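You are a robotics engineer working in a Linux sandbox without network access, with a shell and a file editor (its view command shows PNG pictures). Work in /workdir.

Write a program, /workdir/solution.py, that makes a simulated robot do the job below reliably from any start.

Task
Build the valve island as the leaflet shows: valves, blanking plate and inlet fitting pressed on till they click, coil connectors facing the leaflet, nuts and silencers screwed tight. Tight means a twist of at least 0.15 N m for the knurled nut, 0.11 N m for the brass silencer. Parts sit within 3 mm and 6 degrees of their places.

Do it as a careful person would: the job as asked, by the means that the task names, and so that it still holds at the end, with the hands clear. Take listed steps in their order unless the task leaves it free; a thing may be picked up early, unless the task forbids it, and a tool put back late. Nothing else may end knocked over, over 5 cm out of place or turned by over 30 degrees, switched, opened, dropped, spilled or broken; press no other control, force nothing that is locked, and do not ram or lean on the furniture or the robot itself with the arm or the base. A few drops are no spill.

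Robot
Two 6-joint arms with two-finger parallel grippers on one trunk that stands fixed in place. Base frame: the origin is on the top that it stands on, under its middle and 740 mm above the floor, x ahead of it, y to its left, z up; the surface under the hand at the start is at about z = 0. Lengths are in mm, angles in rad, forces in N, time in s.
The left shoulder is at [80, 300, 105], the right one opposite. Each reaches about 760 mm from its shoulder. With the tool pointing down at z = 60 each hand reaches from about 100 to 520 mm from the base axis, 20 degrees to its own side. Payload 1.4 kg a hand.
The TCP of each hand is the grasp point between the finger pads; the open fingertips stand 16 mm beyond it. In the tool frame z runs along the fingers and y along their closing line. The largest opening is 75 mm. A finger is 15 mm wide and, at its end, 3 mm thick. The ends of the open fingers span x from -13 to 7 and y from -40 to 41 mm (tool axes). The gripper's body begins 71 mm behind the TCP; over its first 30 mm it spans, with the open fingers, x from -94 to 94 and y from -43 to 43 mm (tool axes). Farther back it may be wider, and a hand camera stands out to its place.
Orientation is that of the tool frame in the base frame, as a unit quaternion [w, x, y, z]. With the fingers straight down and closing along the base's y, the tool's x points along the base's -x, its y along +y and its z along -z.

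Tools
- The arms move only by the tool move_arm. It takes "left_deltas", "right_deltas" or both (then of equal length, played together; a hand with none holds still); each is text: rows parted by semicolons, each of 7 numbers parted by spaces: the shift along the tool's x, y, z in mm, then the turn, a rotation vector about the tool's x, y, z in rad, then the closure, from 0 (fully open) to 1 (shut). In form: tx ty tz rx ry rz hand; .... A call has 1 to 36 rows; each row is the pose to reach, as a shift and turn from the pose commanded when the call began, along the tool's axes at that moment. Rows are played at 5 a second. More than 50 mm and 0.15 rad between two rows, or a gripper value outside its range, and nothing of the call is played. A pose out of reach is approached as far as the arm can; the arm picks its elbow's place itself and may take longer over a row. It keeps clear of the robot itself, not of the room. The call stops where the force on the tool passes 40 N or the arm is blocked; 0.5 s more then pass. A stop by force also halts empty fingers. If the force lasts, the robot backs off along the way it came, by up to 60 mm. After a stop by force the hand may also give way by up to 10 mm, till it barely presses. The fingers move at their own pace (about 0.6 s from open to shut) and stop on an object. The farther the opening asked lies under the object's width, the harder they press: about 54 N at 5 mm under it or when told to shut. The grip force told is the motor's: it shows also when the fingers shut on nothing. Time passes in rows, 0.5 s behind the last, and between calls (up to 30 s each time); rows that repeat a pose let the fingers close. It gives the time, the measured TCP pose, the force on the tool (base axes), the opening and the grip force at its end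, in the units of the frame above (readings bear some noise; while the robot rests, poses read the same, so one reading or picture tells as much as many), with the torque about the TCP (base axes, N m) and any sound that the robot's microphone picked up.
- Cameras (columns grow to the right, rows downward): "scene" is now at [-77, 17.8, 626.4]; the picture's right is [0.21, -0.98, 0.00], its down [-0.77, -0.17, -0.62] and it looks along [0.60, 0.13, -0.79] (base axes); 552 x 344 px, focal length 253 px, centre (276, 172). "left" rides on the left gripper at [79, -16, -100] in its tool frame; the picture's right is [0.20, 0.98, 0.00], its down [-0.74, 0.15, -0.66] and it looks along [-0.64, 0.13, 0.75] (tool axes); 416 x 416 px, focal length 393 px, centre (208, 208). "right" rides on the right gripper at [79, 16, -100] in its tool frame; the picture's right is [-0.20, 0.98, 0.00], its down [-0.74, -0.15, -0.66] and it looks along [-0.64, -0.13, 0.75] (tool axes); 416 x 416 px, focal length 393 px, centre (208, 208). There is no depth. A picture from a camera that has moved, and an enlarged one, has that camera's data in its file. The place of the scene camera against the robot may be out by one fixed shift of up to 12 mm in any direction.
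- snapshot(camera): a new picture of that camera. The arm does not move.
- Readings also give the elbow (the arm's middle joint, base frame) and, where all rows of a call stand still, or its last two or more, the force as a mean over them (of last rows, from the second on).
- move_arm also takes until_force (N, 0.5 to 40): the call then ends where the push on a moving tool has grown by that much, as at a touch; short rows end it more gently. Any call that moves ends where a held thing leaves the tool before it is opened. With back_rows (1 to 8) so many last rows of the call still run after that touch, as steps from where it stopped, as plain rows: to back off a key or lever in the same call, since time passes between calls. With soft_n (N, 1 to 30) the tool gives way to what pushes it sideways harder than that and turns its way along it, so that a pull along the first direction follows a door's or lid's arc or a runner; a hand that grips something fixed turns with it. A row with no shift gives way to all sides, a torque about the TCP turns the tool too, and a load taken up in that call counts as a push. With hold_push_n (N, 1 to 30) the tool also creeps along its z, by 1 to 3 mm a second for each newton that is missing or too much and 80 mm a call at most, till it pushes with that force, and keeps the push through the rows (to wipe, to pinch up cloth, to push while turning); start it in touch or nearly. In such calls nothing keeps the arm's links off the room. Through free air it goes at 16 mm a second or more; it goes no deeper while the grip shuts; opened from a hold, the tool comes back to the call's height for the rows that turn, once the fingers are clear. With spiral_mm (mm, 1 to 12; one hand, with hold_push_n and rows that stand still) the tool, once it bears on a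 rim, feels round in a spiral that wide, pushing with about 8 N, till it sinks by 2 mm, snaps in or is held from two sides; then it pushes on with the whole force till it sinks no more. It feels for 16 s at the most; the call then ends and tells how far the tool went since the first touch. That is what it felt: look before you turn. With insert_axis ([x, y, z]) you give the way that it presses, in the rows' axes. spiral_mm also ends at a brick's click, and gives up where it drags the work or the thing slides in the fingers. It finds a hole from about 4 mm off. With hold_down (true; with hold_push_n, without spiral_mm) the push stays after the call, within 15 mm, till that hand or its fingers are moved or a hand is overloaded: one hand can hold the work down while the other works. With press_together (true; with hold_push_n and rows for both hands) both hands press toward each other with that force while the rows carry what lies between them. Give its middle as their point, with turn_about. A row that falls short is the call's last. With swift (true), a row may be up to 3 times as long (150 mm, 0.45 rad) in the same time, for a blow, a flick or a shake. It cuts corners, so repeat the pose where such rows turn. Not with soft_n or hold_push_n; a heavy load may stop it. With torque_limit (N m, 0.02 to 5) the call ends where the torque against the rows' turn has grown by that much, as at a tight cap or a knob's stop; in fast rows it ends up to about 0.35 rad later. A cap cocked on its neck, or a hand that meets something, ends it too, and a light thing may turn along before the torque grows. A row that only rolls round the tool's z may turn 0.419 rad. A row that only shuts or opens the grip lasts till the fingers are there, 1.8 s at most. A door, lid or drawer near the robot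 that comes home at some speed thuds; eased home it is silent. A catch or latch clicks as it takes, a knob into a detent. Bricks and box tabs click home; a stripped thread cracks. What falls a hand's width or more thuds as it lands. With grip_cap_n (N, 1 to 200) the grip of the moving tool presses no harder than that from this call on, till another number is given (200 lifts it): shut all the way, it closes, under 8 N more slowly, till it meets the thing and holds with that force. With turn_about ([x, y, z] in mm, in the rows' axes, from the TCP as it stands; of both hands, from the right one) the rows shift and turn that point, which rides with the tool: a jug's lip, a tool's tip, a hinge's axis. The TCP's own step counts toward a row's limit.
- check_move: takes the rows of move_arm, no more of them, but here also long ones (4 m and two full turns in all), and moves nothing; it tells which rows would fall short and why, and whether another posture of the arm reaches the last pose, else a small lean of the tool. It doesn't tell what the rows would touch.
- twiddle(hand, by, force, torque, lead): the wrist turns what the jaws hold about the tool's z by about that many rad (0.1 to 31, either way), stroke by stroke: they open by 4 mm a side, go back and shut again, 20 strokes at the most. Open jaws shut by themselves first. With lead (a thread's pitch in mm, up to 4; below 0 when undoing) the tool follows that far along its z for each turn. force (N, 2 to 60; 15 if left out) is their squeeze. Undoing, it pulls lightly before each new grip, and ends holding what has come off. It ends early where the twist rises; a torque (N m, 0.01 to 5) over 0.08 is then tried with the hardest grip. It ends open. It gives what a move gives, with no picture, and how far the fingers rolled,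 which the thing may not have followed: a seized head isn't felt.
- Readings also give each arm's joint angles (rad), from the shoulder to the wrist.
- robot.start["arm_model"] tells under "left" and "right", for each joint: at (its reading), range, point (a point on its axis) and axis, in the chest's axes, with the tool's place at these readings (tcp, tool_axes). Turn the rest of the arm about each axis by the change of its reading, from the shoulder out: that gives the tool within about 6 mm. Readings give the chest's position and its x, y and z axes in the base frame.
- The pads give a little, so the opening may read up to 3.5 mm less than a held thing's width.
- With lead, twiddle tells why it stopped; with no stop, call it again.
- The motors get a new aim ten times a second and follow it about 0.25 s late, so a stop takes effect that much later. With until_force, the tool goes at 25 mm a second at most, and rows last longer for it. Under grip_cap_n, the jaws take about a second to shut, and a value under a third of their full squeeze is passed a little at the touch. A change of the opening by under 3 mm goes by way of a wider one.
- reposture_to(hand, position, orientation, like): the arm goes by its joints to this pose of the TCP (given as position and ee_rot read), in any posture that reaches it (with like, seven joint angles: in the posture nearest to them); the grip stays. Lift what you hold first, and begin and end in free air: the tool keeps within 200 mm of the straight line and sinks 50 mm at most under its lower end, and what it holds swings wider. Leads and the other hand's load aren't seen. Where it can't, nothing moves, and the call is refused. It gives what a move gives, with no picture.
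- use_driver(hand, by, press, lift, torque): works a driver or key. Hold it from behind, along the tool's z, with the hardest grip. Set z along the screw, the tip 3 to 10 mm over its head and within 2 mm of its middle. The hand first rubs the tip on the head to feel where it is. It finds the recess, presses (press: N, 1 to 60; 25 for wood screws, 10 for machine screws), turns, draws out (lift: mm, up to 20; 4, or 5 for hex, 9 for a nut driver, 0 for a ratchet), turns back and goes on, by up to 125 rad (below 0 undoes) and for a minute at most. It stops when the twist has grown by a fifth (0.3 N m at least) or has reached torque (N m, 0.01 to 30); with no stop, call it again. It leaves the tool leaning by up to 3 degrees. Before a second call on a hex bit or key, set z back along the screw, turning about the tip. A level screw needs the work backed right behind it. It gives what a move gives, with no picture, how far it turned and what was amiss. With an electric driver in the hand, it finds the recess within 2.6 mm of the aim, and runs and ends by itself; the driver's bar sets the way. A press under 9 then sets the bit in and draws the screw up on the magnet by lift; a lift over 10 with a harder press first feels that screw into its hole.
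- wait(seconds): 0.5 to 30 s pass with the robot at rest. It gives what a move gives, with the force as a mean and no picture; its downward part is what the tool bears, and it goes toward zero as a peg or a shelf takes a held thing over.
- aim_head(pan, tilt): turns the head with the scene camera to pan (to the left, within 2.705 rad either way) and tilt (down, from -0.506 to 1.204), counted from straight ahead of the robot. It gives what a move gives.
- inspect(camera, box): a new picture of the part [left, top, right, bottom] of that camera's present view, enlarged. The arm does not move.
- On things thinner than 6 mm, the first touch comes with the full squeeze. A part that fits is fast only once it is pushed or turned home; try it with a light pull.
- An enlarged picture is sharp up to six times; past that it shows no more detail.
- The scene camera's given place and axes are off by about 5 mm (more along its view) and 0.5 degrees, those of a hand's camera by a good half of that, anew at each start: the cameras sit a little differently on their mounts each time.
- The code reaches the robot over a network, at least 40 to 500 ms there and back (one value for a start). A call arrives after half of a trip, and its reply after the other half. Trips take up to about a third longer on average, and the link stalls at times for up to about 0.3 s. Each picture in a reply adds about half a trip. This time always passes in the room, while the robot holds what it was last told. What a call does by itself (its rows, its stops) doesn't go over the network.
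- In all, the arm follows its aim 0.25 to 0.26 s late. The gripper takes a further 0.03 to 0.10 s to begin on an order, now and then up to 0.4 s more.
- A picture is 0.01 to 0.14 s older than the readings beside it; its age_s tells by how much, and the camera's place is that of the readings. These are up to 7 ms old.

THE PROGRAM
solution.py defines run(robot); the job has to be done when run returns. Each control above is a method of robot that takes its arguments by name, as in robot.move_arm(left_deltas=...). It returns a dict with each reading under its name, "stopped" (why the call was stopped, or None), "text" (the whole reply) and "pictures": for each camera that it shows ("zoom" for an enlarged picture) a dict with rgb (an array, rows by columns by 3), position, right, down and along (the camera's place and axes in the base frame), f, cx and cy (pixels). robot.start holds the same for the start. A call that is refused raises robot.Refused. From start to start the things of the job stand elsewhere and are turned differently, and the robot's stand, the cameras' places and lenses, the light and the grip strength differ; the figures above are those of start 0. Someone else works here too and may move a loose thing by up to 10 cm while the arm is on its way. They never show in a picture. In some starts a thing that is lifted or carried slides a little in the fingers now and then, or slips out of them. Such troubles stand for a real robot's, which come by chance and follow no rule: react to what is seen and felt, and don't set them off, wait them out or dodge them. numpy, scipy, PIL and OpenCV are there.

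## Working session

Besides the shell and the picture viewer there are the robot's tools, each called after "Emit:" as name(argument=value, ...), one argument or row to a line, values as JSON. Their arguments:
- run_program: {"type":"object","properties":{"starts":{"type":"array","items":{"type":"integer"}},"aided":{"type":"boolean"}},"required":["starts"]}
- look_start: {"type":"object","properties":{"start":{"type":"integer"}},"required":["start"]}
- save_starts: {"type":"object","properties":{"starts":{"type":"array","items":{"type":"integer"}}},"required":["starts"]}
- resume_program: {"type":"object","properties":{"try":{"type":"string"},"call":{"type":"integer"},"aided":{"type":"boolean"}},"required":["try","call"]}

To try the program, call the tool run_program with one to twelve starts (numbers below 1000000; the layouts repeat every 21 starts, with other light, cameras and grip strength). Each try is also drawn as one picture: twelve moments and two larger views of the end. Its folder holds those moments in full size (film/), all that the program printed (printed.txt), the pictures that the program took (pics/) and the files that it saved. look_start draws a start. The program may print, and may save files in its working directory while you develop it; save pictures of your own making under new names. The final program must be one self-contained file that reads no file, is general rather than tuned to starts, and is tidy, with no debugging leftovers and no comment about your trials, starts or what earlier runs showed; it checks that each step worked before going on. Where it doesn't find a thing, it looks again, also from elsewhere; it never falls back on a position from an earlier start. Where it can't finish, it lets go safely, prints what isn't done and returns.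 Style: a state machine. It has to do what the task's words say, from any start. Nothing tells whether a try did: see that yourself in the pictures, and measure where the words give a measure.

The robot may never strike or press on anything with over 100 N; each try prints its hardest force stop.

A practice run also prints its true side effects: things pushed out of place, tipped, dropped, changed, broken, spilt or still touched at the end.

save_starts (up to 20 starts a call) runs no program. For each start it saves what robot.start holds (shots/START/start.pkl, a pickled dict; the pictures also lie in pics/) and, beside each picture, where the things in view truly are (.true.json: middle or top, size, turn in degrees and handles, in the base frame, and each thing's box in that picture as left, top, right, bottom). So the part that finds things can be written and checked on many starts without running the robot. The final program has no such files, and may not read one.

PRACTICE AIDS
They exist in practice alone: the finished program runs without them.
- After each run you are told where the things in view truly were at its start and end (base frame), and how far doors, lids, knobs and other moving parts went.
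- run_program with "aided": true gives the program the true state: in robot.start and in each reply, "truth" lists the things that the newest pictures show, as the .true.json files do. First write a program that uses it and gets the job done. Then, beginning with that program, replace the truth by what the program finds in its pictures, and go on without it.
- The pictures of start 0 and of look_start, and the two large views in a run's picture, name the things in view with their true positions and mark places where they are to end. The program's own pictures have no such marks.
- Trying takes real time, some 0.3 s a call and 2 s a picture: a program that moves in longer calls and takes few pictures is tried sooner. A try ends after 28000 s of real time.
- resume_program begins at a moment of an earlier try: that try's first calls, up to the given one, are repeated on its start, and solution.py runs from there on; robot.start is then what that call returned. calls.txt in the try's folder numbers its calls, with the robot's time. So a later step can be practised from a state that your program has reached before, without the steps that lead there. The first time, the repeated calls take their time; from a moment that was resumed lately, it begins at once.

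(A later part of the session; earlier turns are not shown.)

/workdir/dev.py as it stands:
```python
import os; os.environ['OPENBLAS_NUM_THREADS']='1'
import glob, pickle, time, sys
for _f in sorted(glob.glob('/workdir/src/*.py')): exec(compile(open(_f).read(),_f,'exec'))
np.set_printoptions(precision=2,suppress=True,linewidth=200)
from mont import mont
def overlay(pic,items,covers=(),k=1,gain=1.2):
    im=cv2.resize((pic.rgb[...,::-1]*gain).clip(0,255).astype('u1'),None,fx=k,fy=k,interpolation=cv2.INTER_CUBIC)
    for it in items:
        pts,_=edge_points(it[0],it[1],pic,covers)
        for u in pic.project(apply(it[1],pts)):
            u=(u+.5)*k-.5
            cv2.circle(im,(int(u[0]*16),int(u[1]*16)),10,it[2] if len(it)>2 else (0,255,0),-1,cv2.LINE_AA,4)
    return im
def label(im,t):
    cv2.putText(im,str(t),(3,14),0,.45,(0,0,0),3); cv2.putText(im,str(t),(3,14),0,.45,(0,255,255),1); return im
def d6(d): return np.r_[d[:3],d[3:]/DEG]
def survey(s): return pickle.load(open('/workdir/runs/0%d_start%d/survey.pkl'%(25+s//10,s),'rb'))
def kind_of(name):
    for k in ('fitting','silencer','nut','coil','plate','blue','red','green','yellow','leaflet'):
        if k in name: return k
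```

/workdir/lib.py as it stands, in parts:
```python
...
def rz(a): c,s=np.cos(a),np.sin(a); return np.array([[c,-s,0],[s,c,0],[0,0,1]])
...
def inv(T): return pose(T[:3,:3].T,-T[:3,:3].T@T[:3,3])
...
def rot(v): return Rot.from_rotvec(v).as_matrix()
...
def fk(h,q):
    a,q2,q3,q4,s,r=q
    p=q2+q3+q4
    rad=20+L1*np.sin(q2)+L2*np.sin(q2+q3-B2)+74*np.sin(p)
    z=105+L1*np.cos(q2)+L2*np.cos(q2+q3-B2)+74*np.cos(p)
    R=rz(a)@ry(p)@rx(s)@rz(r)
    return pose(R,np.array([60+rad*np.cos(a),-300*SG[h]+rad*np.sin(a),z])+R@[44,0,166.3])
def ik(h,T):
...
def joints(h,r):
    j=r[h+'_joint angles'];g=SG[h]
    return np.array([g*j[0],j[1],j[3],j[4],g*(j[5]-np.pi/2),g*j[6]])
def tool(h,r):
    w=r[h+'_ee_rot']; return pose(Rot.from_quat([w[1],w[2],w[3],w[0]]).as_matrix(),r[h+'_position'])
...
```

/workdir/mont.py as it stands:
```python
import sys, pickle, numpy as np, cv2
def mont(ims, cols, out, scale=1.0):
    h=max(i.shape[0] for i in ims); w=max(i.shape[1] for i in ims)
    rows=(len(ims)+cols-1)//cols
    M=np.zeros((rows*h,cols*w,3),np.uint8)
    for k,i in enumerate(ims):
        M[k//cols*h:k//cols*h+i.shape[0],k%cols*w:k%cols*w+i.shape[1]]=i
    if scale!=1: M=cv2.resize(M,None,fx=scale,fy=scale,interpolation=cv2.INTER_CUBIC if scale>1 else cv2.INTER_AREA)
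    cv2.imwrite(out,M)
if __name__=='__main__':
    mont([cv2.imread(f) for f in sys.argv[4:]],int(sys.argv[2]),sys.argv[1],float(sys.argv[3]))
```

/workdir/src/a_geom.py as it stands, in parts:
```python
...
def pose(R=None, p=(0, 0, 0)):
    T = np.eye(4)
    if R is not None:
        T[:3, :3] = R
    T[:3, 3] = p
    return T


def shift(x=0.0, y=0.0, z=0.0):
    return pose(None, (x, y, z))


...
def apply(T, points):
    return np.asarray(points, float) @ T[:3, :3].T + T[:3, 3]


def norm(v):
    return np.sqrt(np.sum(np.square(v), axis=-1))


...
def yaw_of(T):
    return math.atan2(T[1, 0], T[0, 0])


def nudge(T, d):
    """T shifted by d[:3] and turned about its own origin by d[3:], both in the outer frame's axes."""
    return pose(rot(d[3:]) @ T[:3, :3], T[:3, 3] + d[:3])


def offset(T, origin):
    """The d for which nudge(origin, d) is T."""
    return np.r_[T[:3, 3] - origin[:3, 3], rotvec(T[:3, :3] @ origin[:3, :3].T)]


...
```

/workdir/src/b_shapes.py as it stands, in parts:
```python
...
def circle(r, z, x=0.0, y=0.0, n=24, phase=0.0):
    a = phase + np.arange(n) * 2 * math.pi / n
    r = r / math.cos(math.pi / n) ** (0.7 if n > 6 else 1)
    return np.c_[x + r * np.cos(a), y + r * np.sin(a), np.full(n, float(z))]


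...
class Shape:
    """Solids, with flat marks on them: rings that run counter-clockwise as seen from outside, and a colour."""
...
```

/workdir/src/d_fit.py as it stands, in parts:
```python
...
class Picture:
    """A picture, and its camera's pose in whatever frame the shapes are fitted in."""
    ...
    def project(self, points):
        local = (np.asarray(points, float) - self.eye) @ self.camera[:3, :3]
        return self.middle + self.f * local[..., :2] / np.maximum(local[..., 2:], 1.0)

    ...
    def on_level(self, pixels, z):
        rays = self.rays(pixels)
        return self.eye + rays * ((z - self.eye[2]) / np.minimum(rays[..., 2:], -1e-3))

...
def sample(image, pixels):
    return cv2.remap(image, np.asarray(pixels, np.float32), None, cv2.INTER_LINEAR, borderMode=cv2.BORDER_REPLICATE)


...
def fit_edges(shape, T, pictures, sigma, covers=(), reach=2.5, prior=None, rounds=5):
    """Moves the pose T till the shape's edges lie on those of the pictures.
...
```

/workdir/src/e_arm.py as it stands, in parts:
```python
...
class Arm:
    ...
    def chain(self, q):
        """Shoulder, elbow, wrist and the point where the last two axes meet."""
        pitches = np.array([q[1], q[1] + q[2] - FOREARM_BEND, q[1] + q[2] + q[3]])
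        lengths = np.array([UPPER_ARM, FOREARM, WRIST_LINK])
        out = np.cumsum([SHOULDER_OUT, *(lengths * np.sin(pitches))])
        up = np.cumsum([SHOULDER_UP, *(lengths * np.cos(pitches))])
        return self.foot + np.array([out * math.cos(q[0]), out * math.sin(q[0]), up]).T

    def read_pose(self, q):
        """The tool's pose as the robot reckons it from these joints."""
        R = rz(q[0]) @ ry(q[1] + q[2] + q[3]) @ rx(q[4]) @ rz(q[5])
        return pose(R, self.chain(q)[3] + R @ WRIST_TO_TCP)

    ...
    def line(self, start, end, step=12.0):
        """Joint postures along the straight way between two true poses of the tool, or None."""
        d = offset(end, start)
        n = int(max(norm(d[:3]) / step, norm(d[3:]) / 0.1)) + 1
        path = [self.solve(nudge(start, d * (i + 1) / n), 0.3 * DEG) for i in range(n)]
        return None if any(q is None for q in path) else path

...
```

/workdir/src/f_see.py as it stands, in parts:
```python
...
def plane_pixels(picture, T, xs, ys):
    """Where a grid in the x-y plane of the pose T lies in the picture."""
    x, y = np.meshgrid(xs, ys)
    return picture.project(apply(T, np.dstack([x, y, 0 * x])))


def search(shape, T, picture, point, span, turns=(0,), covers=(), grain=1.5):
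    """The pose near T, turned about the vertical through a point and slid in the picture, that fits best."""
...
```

View /workdir/tmp/a.png

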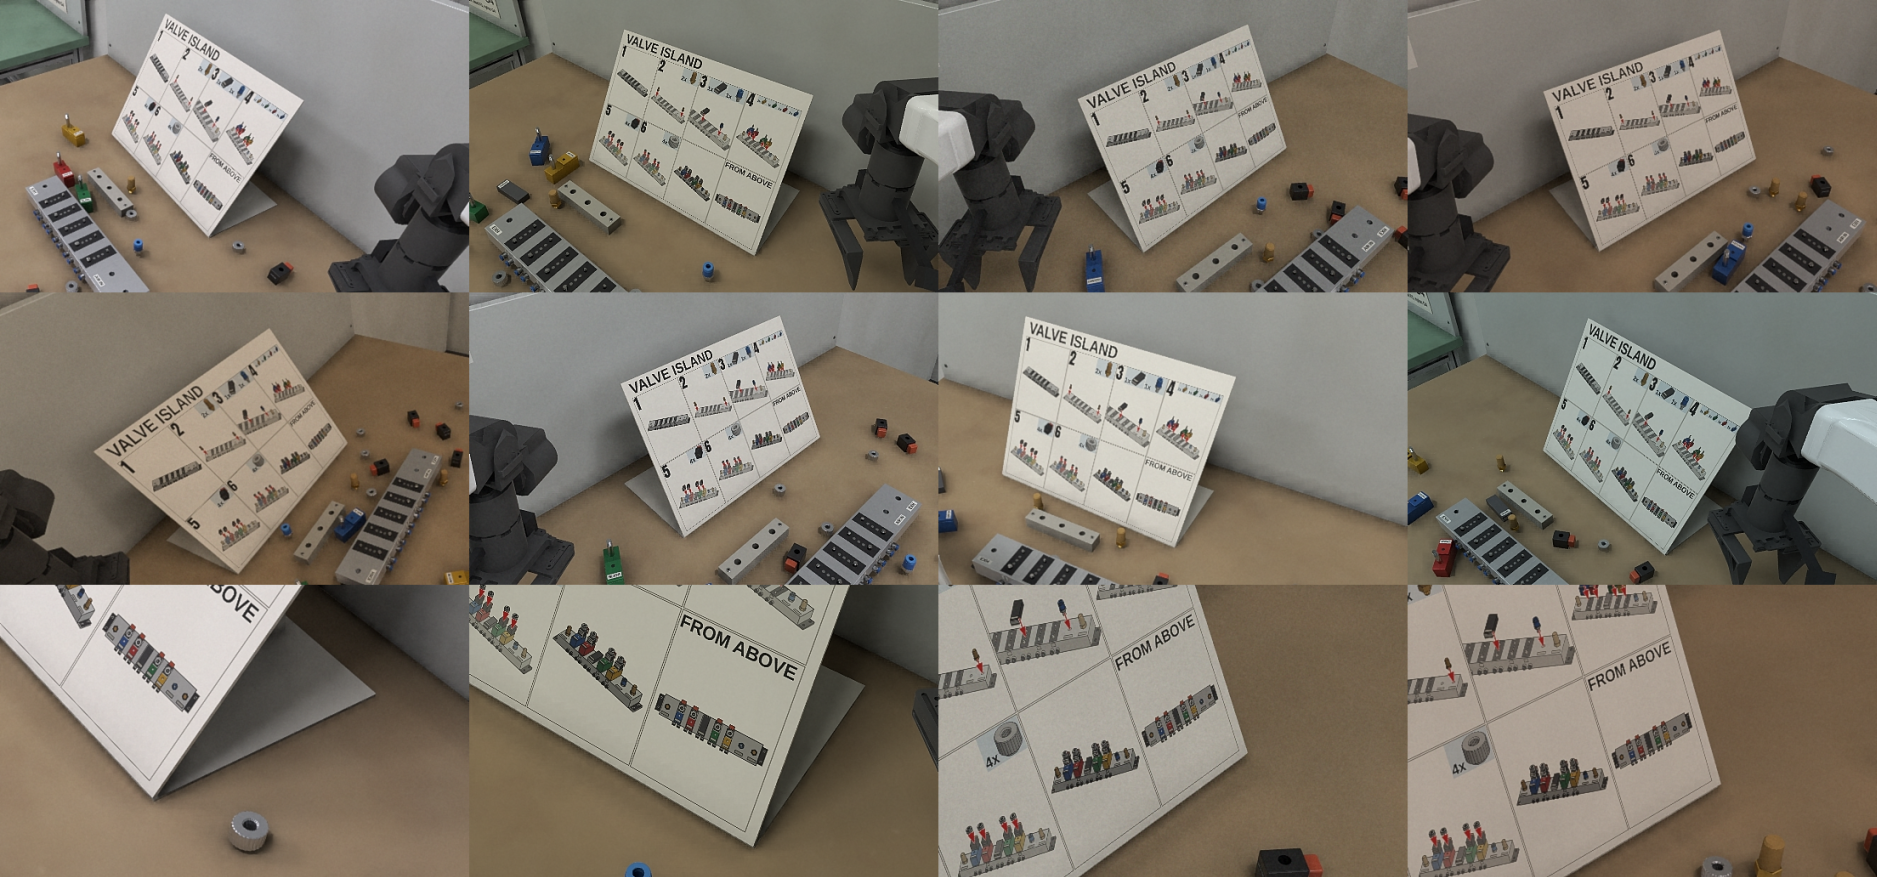

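View /workdir/tmp/b.png

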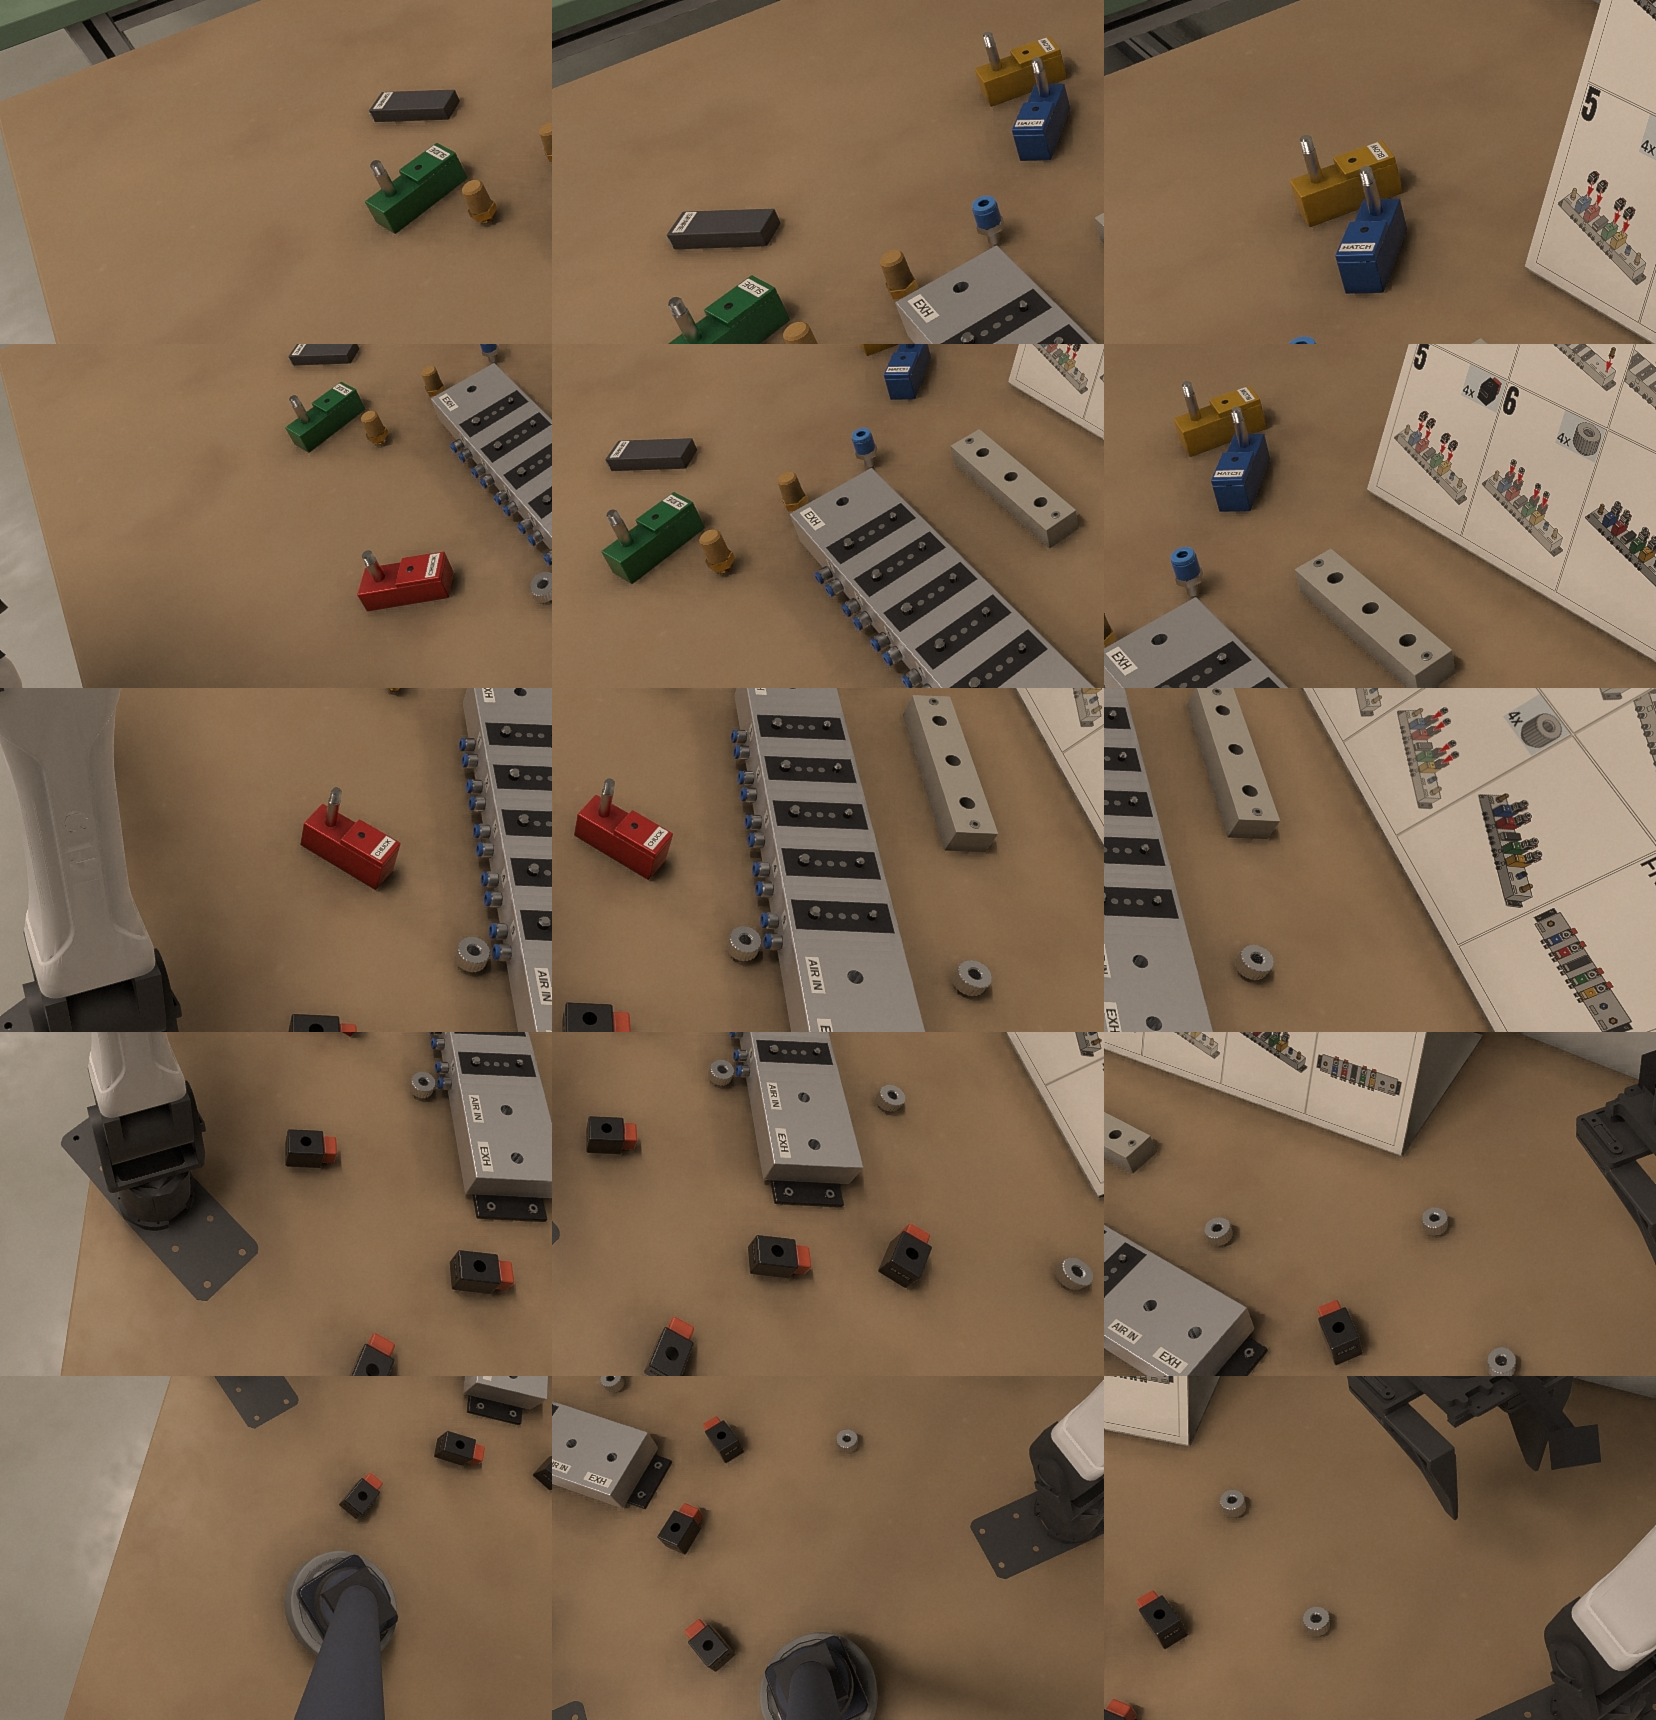

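```bash
cd /workdir; cat > t11.py <<'E'
from dev import *
SHEET=Shape([box(-210,210,0,297,-1,0,'white')])
BAR=Shape([box(-73,73,-15,15,3,26,'steel')],[(circle(5.75,26,x),'black') for x in(-44,0,44)])
ims=[];tops=[]; LL={}
for s in range(20):
    D=survey(s); M=D['M']; p=D['leaf']
    T0=M@pose(rx(62*DEG),(0,230,2)); c=apply(T0,SHEET.centre)
    T=search(SHEET,T0,p,c,80,np.arange(-12,13,4)*DEG,grain=8)
    T=pose(rz(yaw_of(T))@rx(62*DEG),p.on_level(p.project(T[:3,3]),2))
    f=fit_edges(SHEET,T,[p],[40,40,3,.03,.03,.2],reach=25,rounds=8); LL[s]=f.T
    L=inv(M)@f.T
    q=dict(D['tiles'])[(0,200)]; q2=dict(D['tiles'])[(-200,200)]
    B=fit_edges(BAR,M@shift(-85,118),[q,q2],[20,20,1,.005,.005,.1],reach=10,rounds=8); b=inv(M)@B.T
    print(s,'%.2f'%f.support,L[:3,3],round(yaw_of(L)/DEG,1),round(math.asin(L[2,1])/DEG,1),'bar %.2f'%B.support,b[:3,3],round(yaw_of(b)/DEG,1))
    P=D['panel']; im=sample(P.rgb,plane_pixels(P,f.T,np.arange(95,215,.4),np.arange(90,40,-.4))); cv2.imwrite('tmp/p%02d.png'%s,im[...,::-1])
    if s in(1,2,8,17):
        P=D['whole']; im=sample(P.rgb,plane_pixels(P,pose(rz(-math.pi/2)),np.arange(-450,450,1.),np.arange(150,-100,-1.)))[...,::-1].copy()
        for y in range(-400,401,100): cv2.line(im,(450+y,0),(450+y,250),(0,255,0),1)
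        for x in (0,60,100): cv2.line(im,(0,150-x),(900,150-x),(0,255,0),1)
        cv2.imwrite('tmp/q%02d.png'%s,im)
pickle.dump(LL,open('tmp/LL.pkl','wb'))
E
python3 t11.py; python3 mont.py tmp/a.png 5 1 tmp/p[01][0-9].png; python3 mont.py tmp/b.png 2 1 tmp/q[01][0-9].png
```

```text
0 1.00 [-79.83 233.86  12.47] -3.0 59.8 bar 0.70 [-96.41 122.2    1.49] 0.4
1 1.00 [ -0.14 228.16  11.99] 2.6 59.9 bar 0.30 [-82.67 117.29  -0.95] -0.3
2 1.00 [ 28.96 237.98   8.4 ] 3.4 59.7 bar 0.43 [-76.98 121.53   0.42] 0.2
3 1.00 [  4.65 233.77   9.37] -4.3 59.7 bar 0.49 [-89.09 122.44   0.13] 0.1
4 1.00 [-37.73 215.33   8.15] -1.0 59.3 bar 0.50 [-81.32 119.36   0.64] 0.4
5 1.00 [ 39.69 233.59  11.59] -0.2 60.1 bar 0.74 [-98.99 118.08   1.48] -0.3
6 1.00 [-99.53 196.84  11.22] -3.3 60.0 bar 0.52 [-90.96 121.65   0.47] -0.1
7 0.95 [ -7.95 254.7    2.5 ] -6.8 59.5 bar 0.59 [-86.85 121.14   0.78] -0.3
8 1.00 [-30.18 231.13   5.89] 5.5 59.8 bar 0.67 [-95.55 123.04   0.22] -0.1
9 1.00 [-21.17 228.2    4.94] -2.8 59.9 bar 0.45 [-92.31 124.85   0.07] 0.5
10 1.00 [-81.52 237.73  12.46] 1.2 59.8 bar 0.63 [-97.48 123.67   0.78] -0.2
11 0.48 [-89.42 217.87   5.4 ] 7.0 63.0 bar 0.75 [-96.12 122.32   1.96] 0.4
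12 1.00 [-60.45 230.51  11.75] 3.9 60.0 bar 0.73 [-96.59 121.96   1.79] 0.5
13 1.00 [-32.39 237.98  10.49] 3.1 59.5 bar 0.45 [-80.22 121.19   0.33] 0.0
14 0.68 [ 48.66 218.43   5.96] -9.4 60.3 bar 0.77 [-96.99 122.15   1.81] 0.2
15 1.00 [-60.23 249.1    6.01] -2.4 59.3 bar 0.58 [-89.24 116.79   0.63] 0.1
16 1.00 [ 28.43 238.36   7.13] 6.6 59.8 bar 0.64 [-97.18 122.47   1.33] 0.1
17 1.00 [-44.58 210.49   8.03] 2.0 59.3 bar 0.58 [-99.18 124.02   0.97] 0.0
18 0.60 [-83.15 217.46   5.78] -2.8 62.0 bar 0.32 [-96.91 116.61  -0.11] 1.3
19 0.80 [-64.47 244.27  10.39] -1.0 60.1 bar 0.34 [-88.97 119.95   0.16] 0.1
```

View /workdir/tmp/a.png

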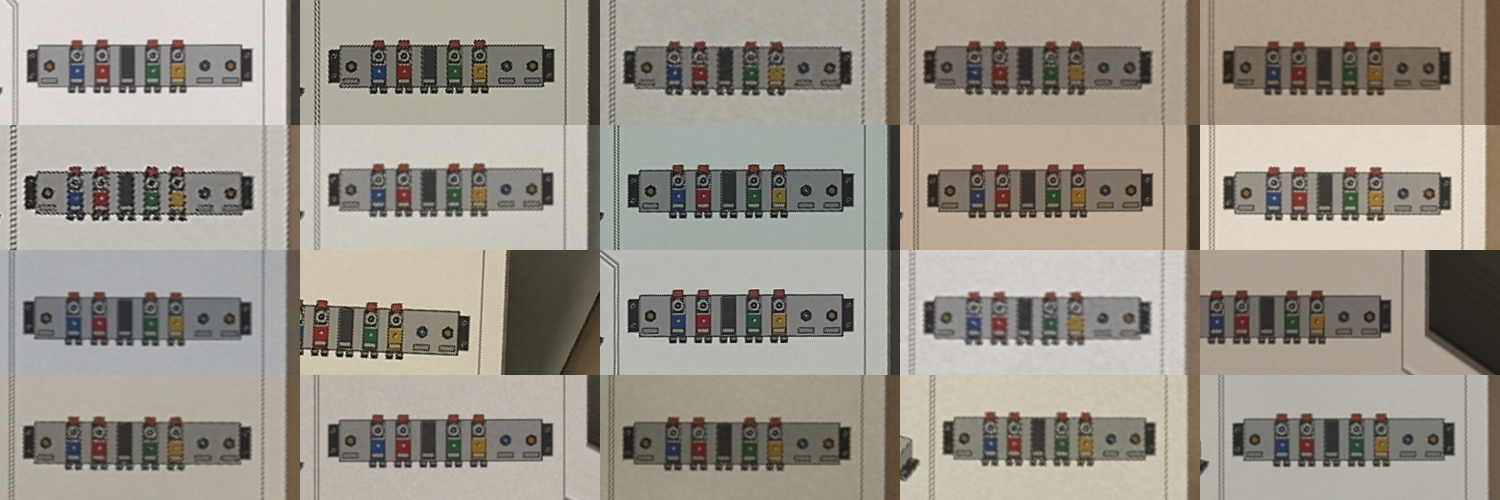

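View /workdir/tmp/b.png

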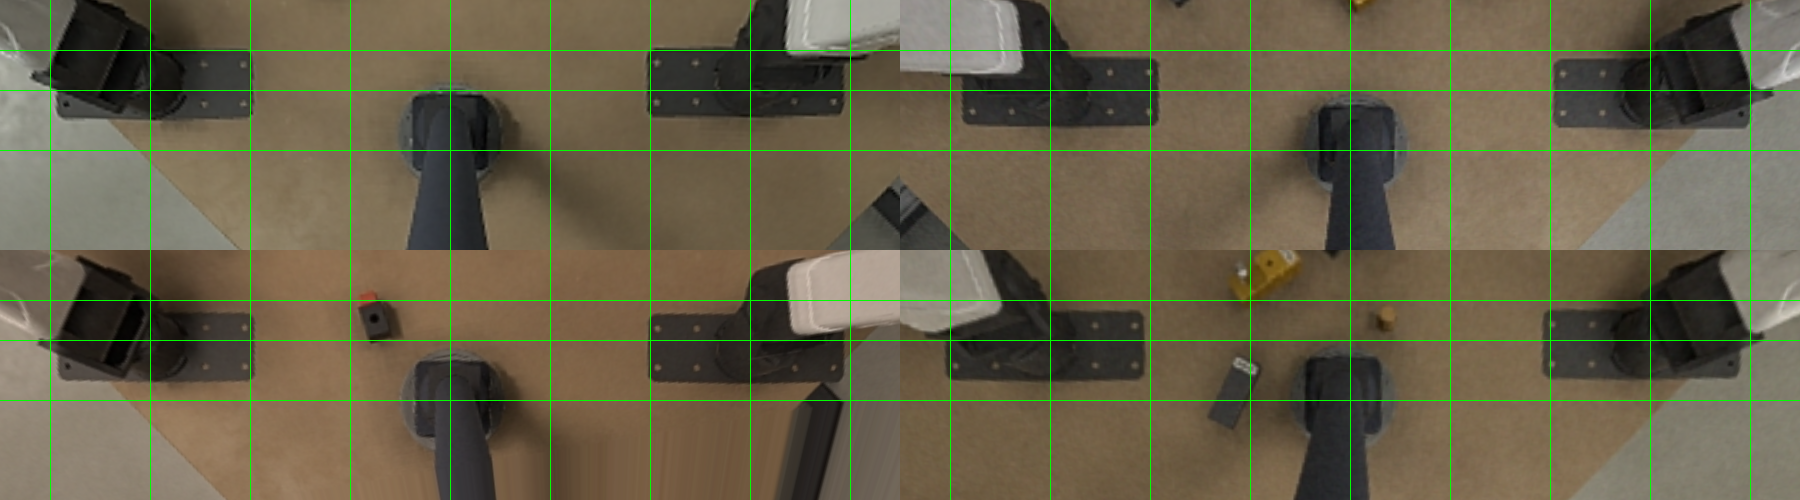

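```bash
cd /workdir; ls runs/009* runs/008*; grep -l "009" t*.py; cat $(grep -l "009" t*.py | tail -1) | head -70
```

```text
runs/008_start12:
calls.txt
film
film.png
g.pkl
pics
printed.txt
solution.py

runs/009_start12:
calls.txt
film
film.png
g.pkl
log.txt
pics
printed.txt
rec.pkl
solution.py

runs/009_start2:
calls.txt
film
film.png
g.pkl
log.txt
pics
printed.txt
rec.pkl
solution.py

runs/009_start23:
calls.txt
film
film.png
g.pkl
log.txt
pics
printed.txt
rec.pkl
solution.py

runs/009_start33:
calls.txt
film
film.png
g.pkl
log.txt
pics
printed.txt
rec.pkl
solution.py
t5.py
t6.py
from dev import *
import lib
from scipy.optimize import least_squares
np.set_printoptions(precision=2)
def grav(q):
    a,q2,q3,q4,s,r=q;p=q2+q3+q4
    return np.array([np.sin(q2),np.sin(q2+q3-.24),np.sin(p),np.sin(s)*np.cos(p)])
for d in sorted(glob.glob('runs/009*')):
    h,rec=pickle.load(open(d+'/rec.pkl','rb'))
    Q=np.array([lib.ik(h,lib.tool(h,r[2])) if lib.ik(h,lib.tool(h,r[2])) is not None else lib.joints(h,r[2]) for r in rec]); Qc=np.array([lib.ik(h,r[0]) for r in rec])
    D=np.sign(np.diff(Qc,axis=0,prepend=Qc[:1]))
    X=inv(lib.tool(h,rec[0][2]))@rec[0][3]
    good=[i for i,r in enumerate(rec) if r[5]>.75 and i>0]
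    print(d,len(good))
    for name,on in (('off',[0,0,0,0]),('grav',[1,0,0,0]),('play',[0,1,0,0]),('g+p',[1,1,0,0]),('+scale',[1,1,1,0]),('+tilt',[1,1,0,1])):
        sig=np.r_[[.05]*6,[25]*3,[3]*3,[.005]*3,[.03*on[0]+1e-7]*7,[.01*on[1]+1e-7]*6,[.02*on[2]+1e-7]*6,[.03*on[3]+1e-7]*2]
        def res(y):
            x=y*sig;out=[]
            for i in good:
                g=grav(Q[i]); dq=x[:6]+np.r_[0,x[15:18]@g[:3],x[18:20]@g[1:3],x[20]*g[2],x[21]*g[3],0]+x[22:28]*D[i]+x[28:34]*(Q[i]-Q.mean(0))
                out.append(offset(rec[i][4]@inv(X),pose(rot([*x[34:36],0]),x[6:9])@lib.fk(h,Q[i]+dq)@pose(rot(x[12:15]),x[9:12]))/[.5,.5,.5,.003,.003,.003])
            return np.r_[np.concatenate(out),y]
        s=least_squares(res,np.zeros(36),loss='cauchy',f_scale=3); x=s.x*sig
        e=s.fun[:-36].reshape(-1,6)*[.5,.5,.5,.17,.17,.17]
        print(' ',name,1.48*np.median(abs(e),0))
        if name=='g+p': print('     off',x[:6]/DEG,'sh',x[6:9],'cam',x[9:12],'g',x[15:22]/DEG,'play',x[22:28]/DEG)
    E=(Q-Qc)/DEG
    for j in range(6):
        m=abs(np.diff(Qc[:,j],prepend=Qc[0,j]))>.06
        A=np.c_[np.ones(len(Q)),D[:,j],[grav(q) for q in Q]][m]; c=np.linalg.lstsq(A,E[m,j],rcond=None)[0]
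        A2=A[:,:2]; c2=np.linalg.lstsq(A2,E[m,j],rcond=None)[0]
        print('   fric j',j,c2,'sd %.2f'%np.std(A2@c2-E[m,j]),c,'sd %.2f'%np.std(A@c-E[m,j]))
```

```bash
cd /workdir; cat > t11.py <<'E'
from dev import *
import lib
from scipy.optimize import least_squares
np.set_printoptions(precision=1)
for d in sorted(glob.glob('runs/009*')):
    h,rec=pickle.load(open(d+'/rec.pkl','rb'))
    Q=np.array([lib.ik(h,lib.tool(h,r[2])) if lib.ik(h,lib.tool(h,r[2])) is not None else lib.joints(h,r[2]) for r in rec])
    X=inv(lib.tool(h,rec[0][2]))@rec[0][3]
    good=[i for i,r in enumerate(rec) if r[5]>.75 and i>0]
    print(d,len(good),Q[good].min(0)/DEG,Q[good].max(0)/DEG)
    for name,on in (('joints',[0,0,0,0]),('base',[1,0,0,0]),('radial',[0,1,0,0]),('tool',[0,0,1,0]),('base+rad',[1,1,0,0]),('rotTCP',[0,0,0,1]),('all',[1,1,1,1])):
        sig=np.r_[[.15]*6,[25*on[0]+2]*3,[3+25*on[2]]*3,[.005]*3,25*on[1]+1e-6,[.01]*2,[.1*on[3]+1e-7]*2]
        def res(y):
            x=y*sig;out=[]
            for i in good:
                T=pose(rot([*x[16:18],0]),x[6:9]+rz(Q[i,0])@[x[15],0,0])@lib.fk(h,Q[i]+x[:6])@pose(rot(x[12:15]),x[9:12])
                out.append(offset(rec[i][4]@inv(X),nudge(T,np.r_[0,0,0,x[18:20],0]))/[.5,.5,.5,.003,.003,.003])
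            return np.r_[np.concatenate(out),y]
        s=least_squares(res,np.zeros(len(sig)),loss='cauchy',f_scale=3); x=s.x*sig
        print('  %-9s'%name,round(s.cost),'off',x[:6]/DEG,'sh',x[6:9],'tool',x[9:12],'rad %.1f'%x[15],x[16:]/DEG)
for s in (0,1,2,3,12):
    st=pickle.load(open('shots/%d/start.pkl'%s,'rb')); print([st['arm_model'][h]['point'][0] for h in('left','right')], st['chest position'])
print(np.array(st['arm_model']['left']['range'])/DEG)
E
python3 t11.py
```

```text
runs/009_start12 31 [ -45.4  -37.6   74.5   50.9  -21.2 -108.7] [  7.8  23.7 124.7  82.1  20.9 116.2]
  joints    709 off [-0.5 -0.4  0.5 -7.  -0.1  1.2] sh [-22.9   3.2  -1.7] tool [ 0.5 -0.5  1.9] rad -0.0 [ 0.4  0.5 -0.  -0. ]
  base      695 off [-0.5 -0.4  0.2 -6.8 -0.1  1.2] sh [-22.9   3.3  -2.8] tool [ 0.5 -0.5  2. ] rad -0.0 [ 0.4  0.5 -0.  -0. ]
  radial    704 off [-0.5 -0.2  0.6 -7.3 -0.1  1.2] sh [-21.2   2.6  -1.2] tool [ 0.3 -0.5  1.1] rad -2.4 [ 0.4  0.4 -0.   0. ]
  tool      709 off [-0.5 -0.4  0.5 -7.  -0.1  1.2] sh [-22.9   3.2  -1.7] tool [ 0.5 -0.5  2. ] rad -0.0 [ 0.4  0.5 -0.  -0. ]
  base+rad  691 off [-0.5 -0.2  0.4 -7.1 -0.   1.2] sh [-21.4   2.8  -2. ] tool [ 0.4 -0.5  1.3] rad -2.1 [ 0.4  0.4 -0.   0. ]
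  rotTCP    706 off [-0.5 -0.5  0.3 -6.7 -0.1  1.2] sh [-23.1   3.5  -2. ] tool [ 0.4 -0.6  1.5] rad -0.0 [ 0.7  0.8 -0.4 -0.4]
  all       690 off [-0.5 -0.2  0.4 -7.  -0.1  1.2] sh [-21.7   3.   -2.4] tool [ 0.4 -0.6  1.3] rad -1.9 [ 0.5  0.4 -0.2 -0. ]
runs/009_start2 39 [  -8.7  -32.9   71.7   56.2  -24.8 -111.9] [ 55.2  30.8 130.4  87.2  31.3 117.2]
  joints    226 off [ 0.2  0.6  0.1 -3.7  0.7  0.4] sh [-17.4  -6.   -6.1] tool [-0.9 -0.1 -3.5] rad 0.0 [-0.2 -0.6  0.  -0. ]
  base      209 off [ 0.2  0.6 -0.2 -3.5  0.7  0.4] sh [-17.5  -6.2  -7.2] tool [-0.9 -0.1 -3.5] rad -0.0 [-0.3 -0.6  0.  -0. ]
  radial    223 off [ 0.1  0.8 -0.  -3.8  0.6  0.3] sh [-16.4  -5.6  -6.5] tool [-0.9 -0.  -4.1] rad -1.7 [-0.3 -0.7  0.  -0. ]
  tool      225 off [ 0.2  0.6  0.1 -3.7  0.7  0.4] sh [-17.4  -6.   -6.2] tool [-0.9 -0.1 -3.6] rad -0.0 [-0.2 -0.6  0.  -0. ]
  base+rad  207 off [ 0.1  0.7 -0.2 -3.6  0.6  0.3] sh [-16.6  -5.8  -7.5] tool [-0.9 -0.1 -4. ] rad -1.5 [-0.3 -0.6  0.  -0. ]
  rotTCP    211 off [ 0.2  0.4 -0.3 -3.2  0.6  0.4] sh [-18.5  -7.4  -6.5] tool [-0.9 -0.  -4.2] rad 0.0 [-0.8  0.1  0.5 -0.9]
  all       191 off [ 0.2  0.5 -0.6 -3.   0.6  0.3] sh [-18.4  -7.6  -7.9] tool [-0.9 -0.  -4.4] rad -0.3 [-0.9  0.2  0.6 -0.9]
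runs/009_start23 40 [  -8.5  -32.9   71.8   56.2  -24.7 -111.7] [ 54.9  31.2 130.3  87.   31.1 117.1]
  joints    275 off [-0.   0.5  0.3 -3.9  0.6  0.4] sh [-20.3  -4.2  -4.6] tool [-0.9 -3.1  0.7] rad 0.0 [-0.3 -0.5  0.  -0. ]
  base      260 off [-0.   0.5  0.1 -3.7  0.6  0.4] sh [-20.3  -4.4  -5.6] tool [-0.9 -3.1  0.7] rad -0.0 [-0.3 -0.5  0.  -0. ]
  radial    273 off [-0.1  0.7  0.2 -4.   0.6  0.4] sh [-19.4  -3.8  -4.9] tool [-0.9 -3.   0.1] rad -1.5 [-0.3 -0.5  0.  -0. ]
  tool      275 off [-0.   0.5  0.3 -3.9  0.6  0.4] sh [-20.3  -4.3  -4.6] tool [-0.9 -3.1  0.7] rad -0.0 [-0.3 -0.5  0.  -0. ]
  base+rad  258 off [-0.1  0.6 -0.  -3.8  0.6  0.4] sh [-19.6  -4.   -5.9] tool [-0.9 -3.1  0.2] rad -1.3 [-0.3 -0.5  0.  -0. ]
  rotTCP    256 off [-0.1  0.4 -0.2 -3.2  0.6  0.4] sh [-21.5  -5.8  -5. ] tool [-0.9 -3.  -0.1] rad 0.0 [-1.   0.4  0.7 -1. ]
  all       239 off [-0.   0.4 -0.5 -3.   0.6  0.4] sh [-21.7  -6.2  -6.3] tool [-0.9 -3.  -0.1] rad 0.1 [-1.1  0.5  0.8 -1.1]
runs/009_start33 25 [ -44.9  -24.7   63.7   53.   -21.1 -108.7] [  8.   30.2 124.6  85.3  21.  116.6]
  joints    605 off [-0.4 -0.4  1.1 -7.6 -0.1  1.2] sh [-28.5  20.5  -0.3] tool [-2.9 -0.6  1.2] rad 0.0 [ 0.5  0.4 -0.  -0. ]
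  base      580 off [-0.4 -0.4  1.  -7.5 -0.1  1.1] sh [-28.6  20.8  -1. ] tool [-2.9 -0.6  1.3] rad 0.0 [ 0.5  0.4 -0.  -0. ]
  radial    599 off [-0.4 -0.1  1.3 -8.  -0.1  1.2] sh [-26.3  20.   -0.2] tool [-3.1 -0.4 -0.3] rad -3.1 [ 0.5  0.3 -0.   0. ]
  tool      605 off [-0.4 -0.4  1.1 -7.6 -0.1  1.2] sh [-28.6  20.5  -0.3] tool [-2.9 -0.6  1.3] rad -0.0 [ 0.5  0.4 -0.  -0. ]
  base+rad  575 off [-0.4 -0.1  1.1 -7.9 -0.1  1.1] sh [-26.5  20.2  -0.6] tool [-3.1 -0.4 -0.1] rad -2.9 [ 0.5  0.3 -0.   0. ]
  rotTCP    602 off [-0.4 -0.6  0.9 -7.2 -0.2  1.2] sh [-29.1  21.1  -0.5] tool [-3.  -0.6  0.4] rad -0.0 [ 1.   0.9 -0.6 -0.6]
  all       574 off [-0.4 -0.2  1.  -7.7 -0.2  1.2] sh [-27.2  20.5  -0.9] tool [-3.1 -0.5 -0.2] rad -2.3 [ 0.7  0.6 -0.3 -0.2]
[[60.0, 300.0, -40.9], [60.0, -300.0, -40.9]] [0.1, 0.1, 104.9]
[[60.0, 300.0, -40.9], [60.0, -300.0, -40.9]] [-0.0, -0.1, 104.9]
[[60.0, 300.0, -40.9], [60.0, -300.0, -40.9]] [-0.1, 0.1, 105.0]
[[60.0, 300.0, -40.9], [60.0, -300.0, -40.9]] [0.0, -0.1, 105.0]
[[60.0, 300.0, -40.9], [60.0, -300.0, -40.9]] [0.1, -0.1, 105.0]
[[-148.  173.]
 [ -88.  118.]
 [   0.    0.]
 [   2.  175.]
 [ -88.   88.]
 [   2.  178.]
 [-118.  118.]]
```

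```bash
cd /workdir; cat > t11.py <<'E'
from dev import *
for s in (12,2,16,14):
    D=survey(s); sg=np.sign(D['M'][1,3]); print(D['M'][:3,3],np.array(D['q'])/DEG)
    P=min((p for _,p in D['tiles']),key=lambda p:norm(p.project([60,300*sg,0])-p.middle))
    im=(sample(P.rgb,plane_pixels(P,pose(rz(-math.pi/2),(60,300*sg,0)),np.arange(-130,130,.5),np.arange(90,-90,-.5)))[...,::-1]*1.7).clip(0,255).astype('u1').copy()
    for y in (-100,0,100): cv2.line(im,(260+2*y,0),(260+2*y,360),(0,255,0),1)
    for x in (-36,0,36): cv2.line(im,(0,180-2*x),(900,180-2*x),(0,255,0),1)
    cv2.imwrite('tmp/r%02d.png'%s,label(im,s))
E
python3 t11.py; python3 mont.py tmp/b.png 2 1 tmp/r02.png tmp/r12.png tmp/r14.png tmp/r16.png; grep -h "err \[" runs/02[0-4]*/log.txt | grep -v hover | awk 'NR%3==0'
```

```text
[419.83 218.94  -2.8 ] [[ 67.34  11.77  88.19  83.62  -0.01  -1.78]
 [ 11.14 -11.08 111.14  83.81  -0.38  -0.04]]
[ 342.95 -154.05   -4.88] [[ -0.79 -11.12 110.58  83.72   0.51  -0.6 ]
 [-67.57  12.14  87.09  83.78   0.39   2.94]]
[270.27 287.45  -3.69] [[ 67.32  13.82  86.12  84.02  -0.29  -1.39]
 [  7.93 -11.48 110.73  82.7   -0.83   0.2 ]]
[350.14 290.93  -4.11] [[ 67.35  13.52  86.8   84.27  -0.12  -2.11]
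 [ 10.96 -11.11 110.72  83.52  -0.56   0.77]]
   err [-0.287  0.175 -0.939 -6.069 -0.024  0.505] [-28.577   2.283   2.042] [ 0.415  0.037 -0.003 -0.097 -0.065 -0.241]
   err [-0.088 -0.014 -0.633 -5.766  0.142  1.395] [-27.578   0.4     0.731] [ 0.026 -0.03  -0.001  0.15  -0.057 -0.12 ]
   err [-0.358  0.167 -1.706 -5.299 -0.136  0.274] [-28.897   2.181  -1.437] [ 0.274  0.054 -0.004  0.147 -0.154 -0.513]
   err [-0.296  0.169 -0.548 -6.056  0.147  0.744] [-28.945   2.747   3.297] [ 0.361  0.139 -0.003 -0.003 -0.011 -0.13 ]
   err [-0.358  0.133 -1.543 -5.4   -0.146  0.259] [-28.7     2.001  -0.961] [ 0.258  0.058 -0.004  0.095 -0.133 -0.473]
   err [-0.542 -0.12  -1.06  -5.25  -0.441  1.164] [-27.971   0.043  -1.83 ] [ 0.051  0.009 -0.005  0.055 -0.063 -0.06 ]
```

View /workdir/tmp/b.png

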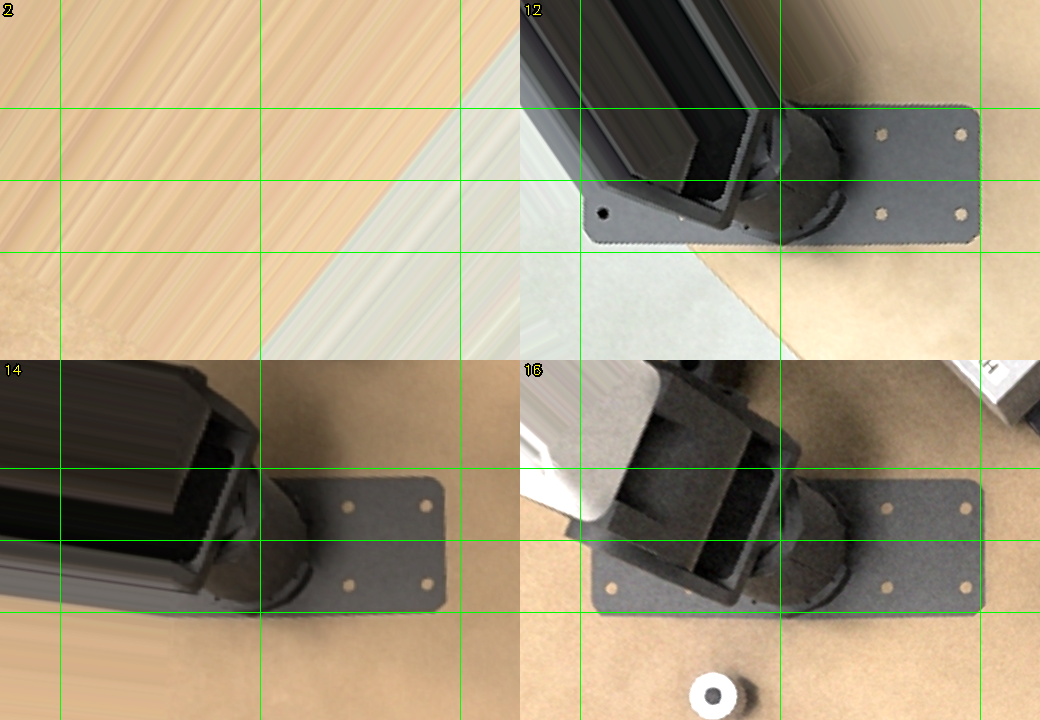

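```bash
cd /workdir; cat > t11.py <<'E'
from dev import *
class R: pass
for s in (12,2):
    D=survey(s); r=R(); r.start=pickle.load(open('shots/%d/start.pkl'%s,'rb'))
    for j,P in enumerate((D['whole'],Picture(r.start['pictures']['scene']))):
        k=1.8
        im=cv2.resize((P.rgb[...,::-1]*1.5).clip(0,255).astype('u1'),None,fx=k,fy=k,interpolation=cv2.INTER_CUBIC)
        for side,q in zip(('left','right'),D['q']):
            A=Arm(r,side); q=(q if j==0 else A.q)+np.array([0,0,-.5,-6 if side=='left' else -3.6,0,0])*DEG
            T=A.read_pose(q); pts=np.vstack([A.foot,A.chain(q),apply(T,[[-44,0,-70],[0,-38,16],[-44,0,-70],[0,38,16]])])
            for sh,c in ((0,(0,255,0)),(-28 if side=='left' else -18,(0,0,255))):
                cv2.polylines(im,[((P.project(pts+[sh,0,0])+.5)*k).astype('i4')],False,c,1,cv2.LINE_AA)
        cv2.imwrite('tmp/r%02d%d.png'%(s,j),im)
E
python3 t11.py; python3 mont.py tmp/b.png 2 1 tmp/r120.png tmp/r121.png tmp/r020.png tmp/r021.png
```

```text
(no output)
```

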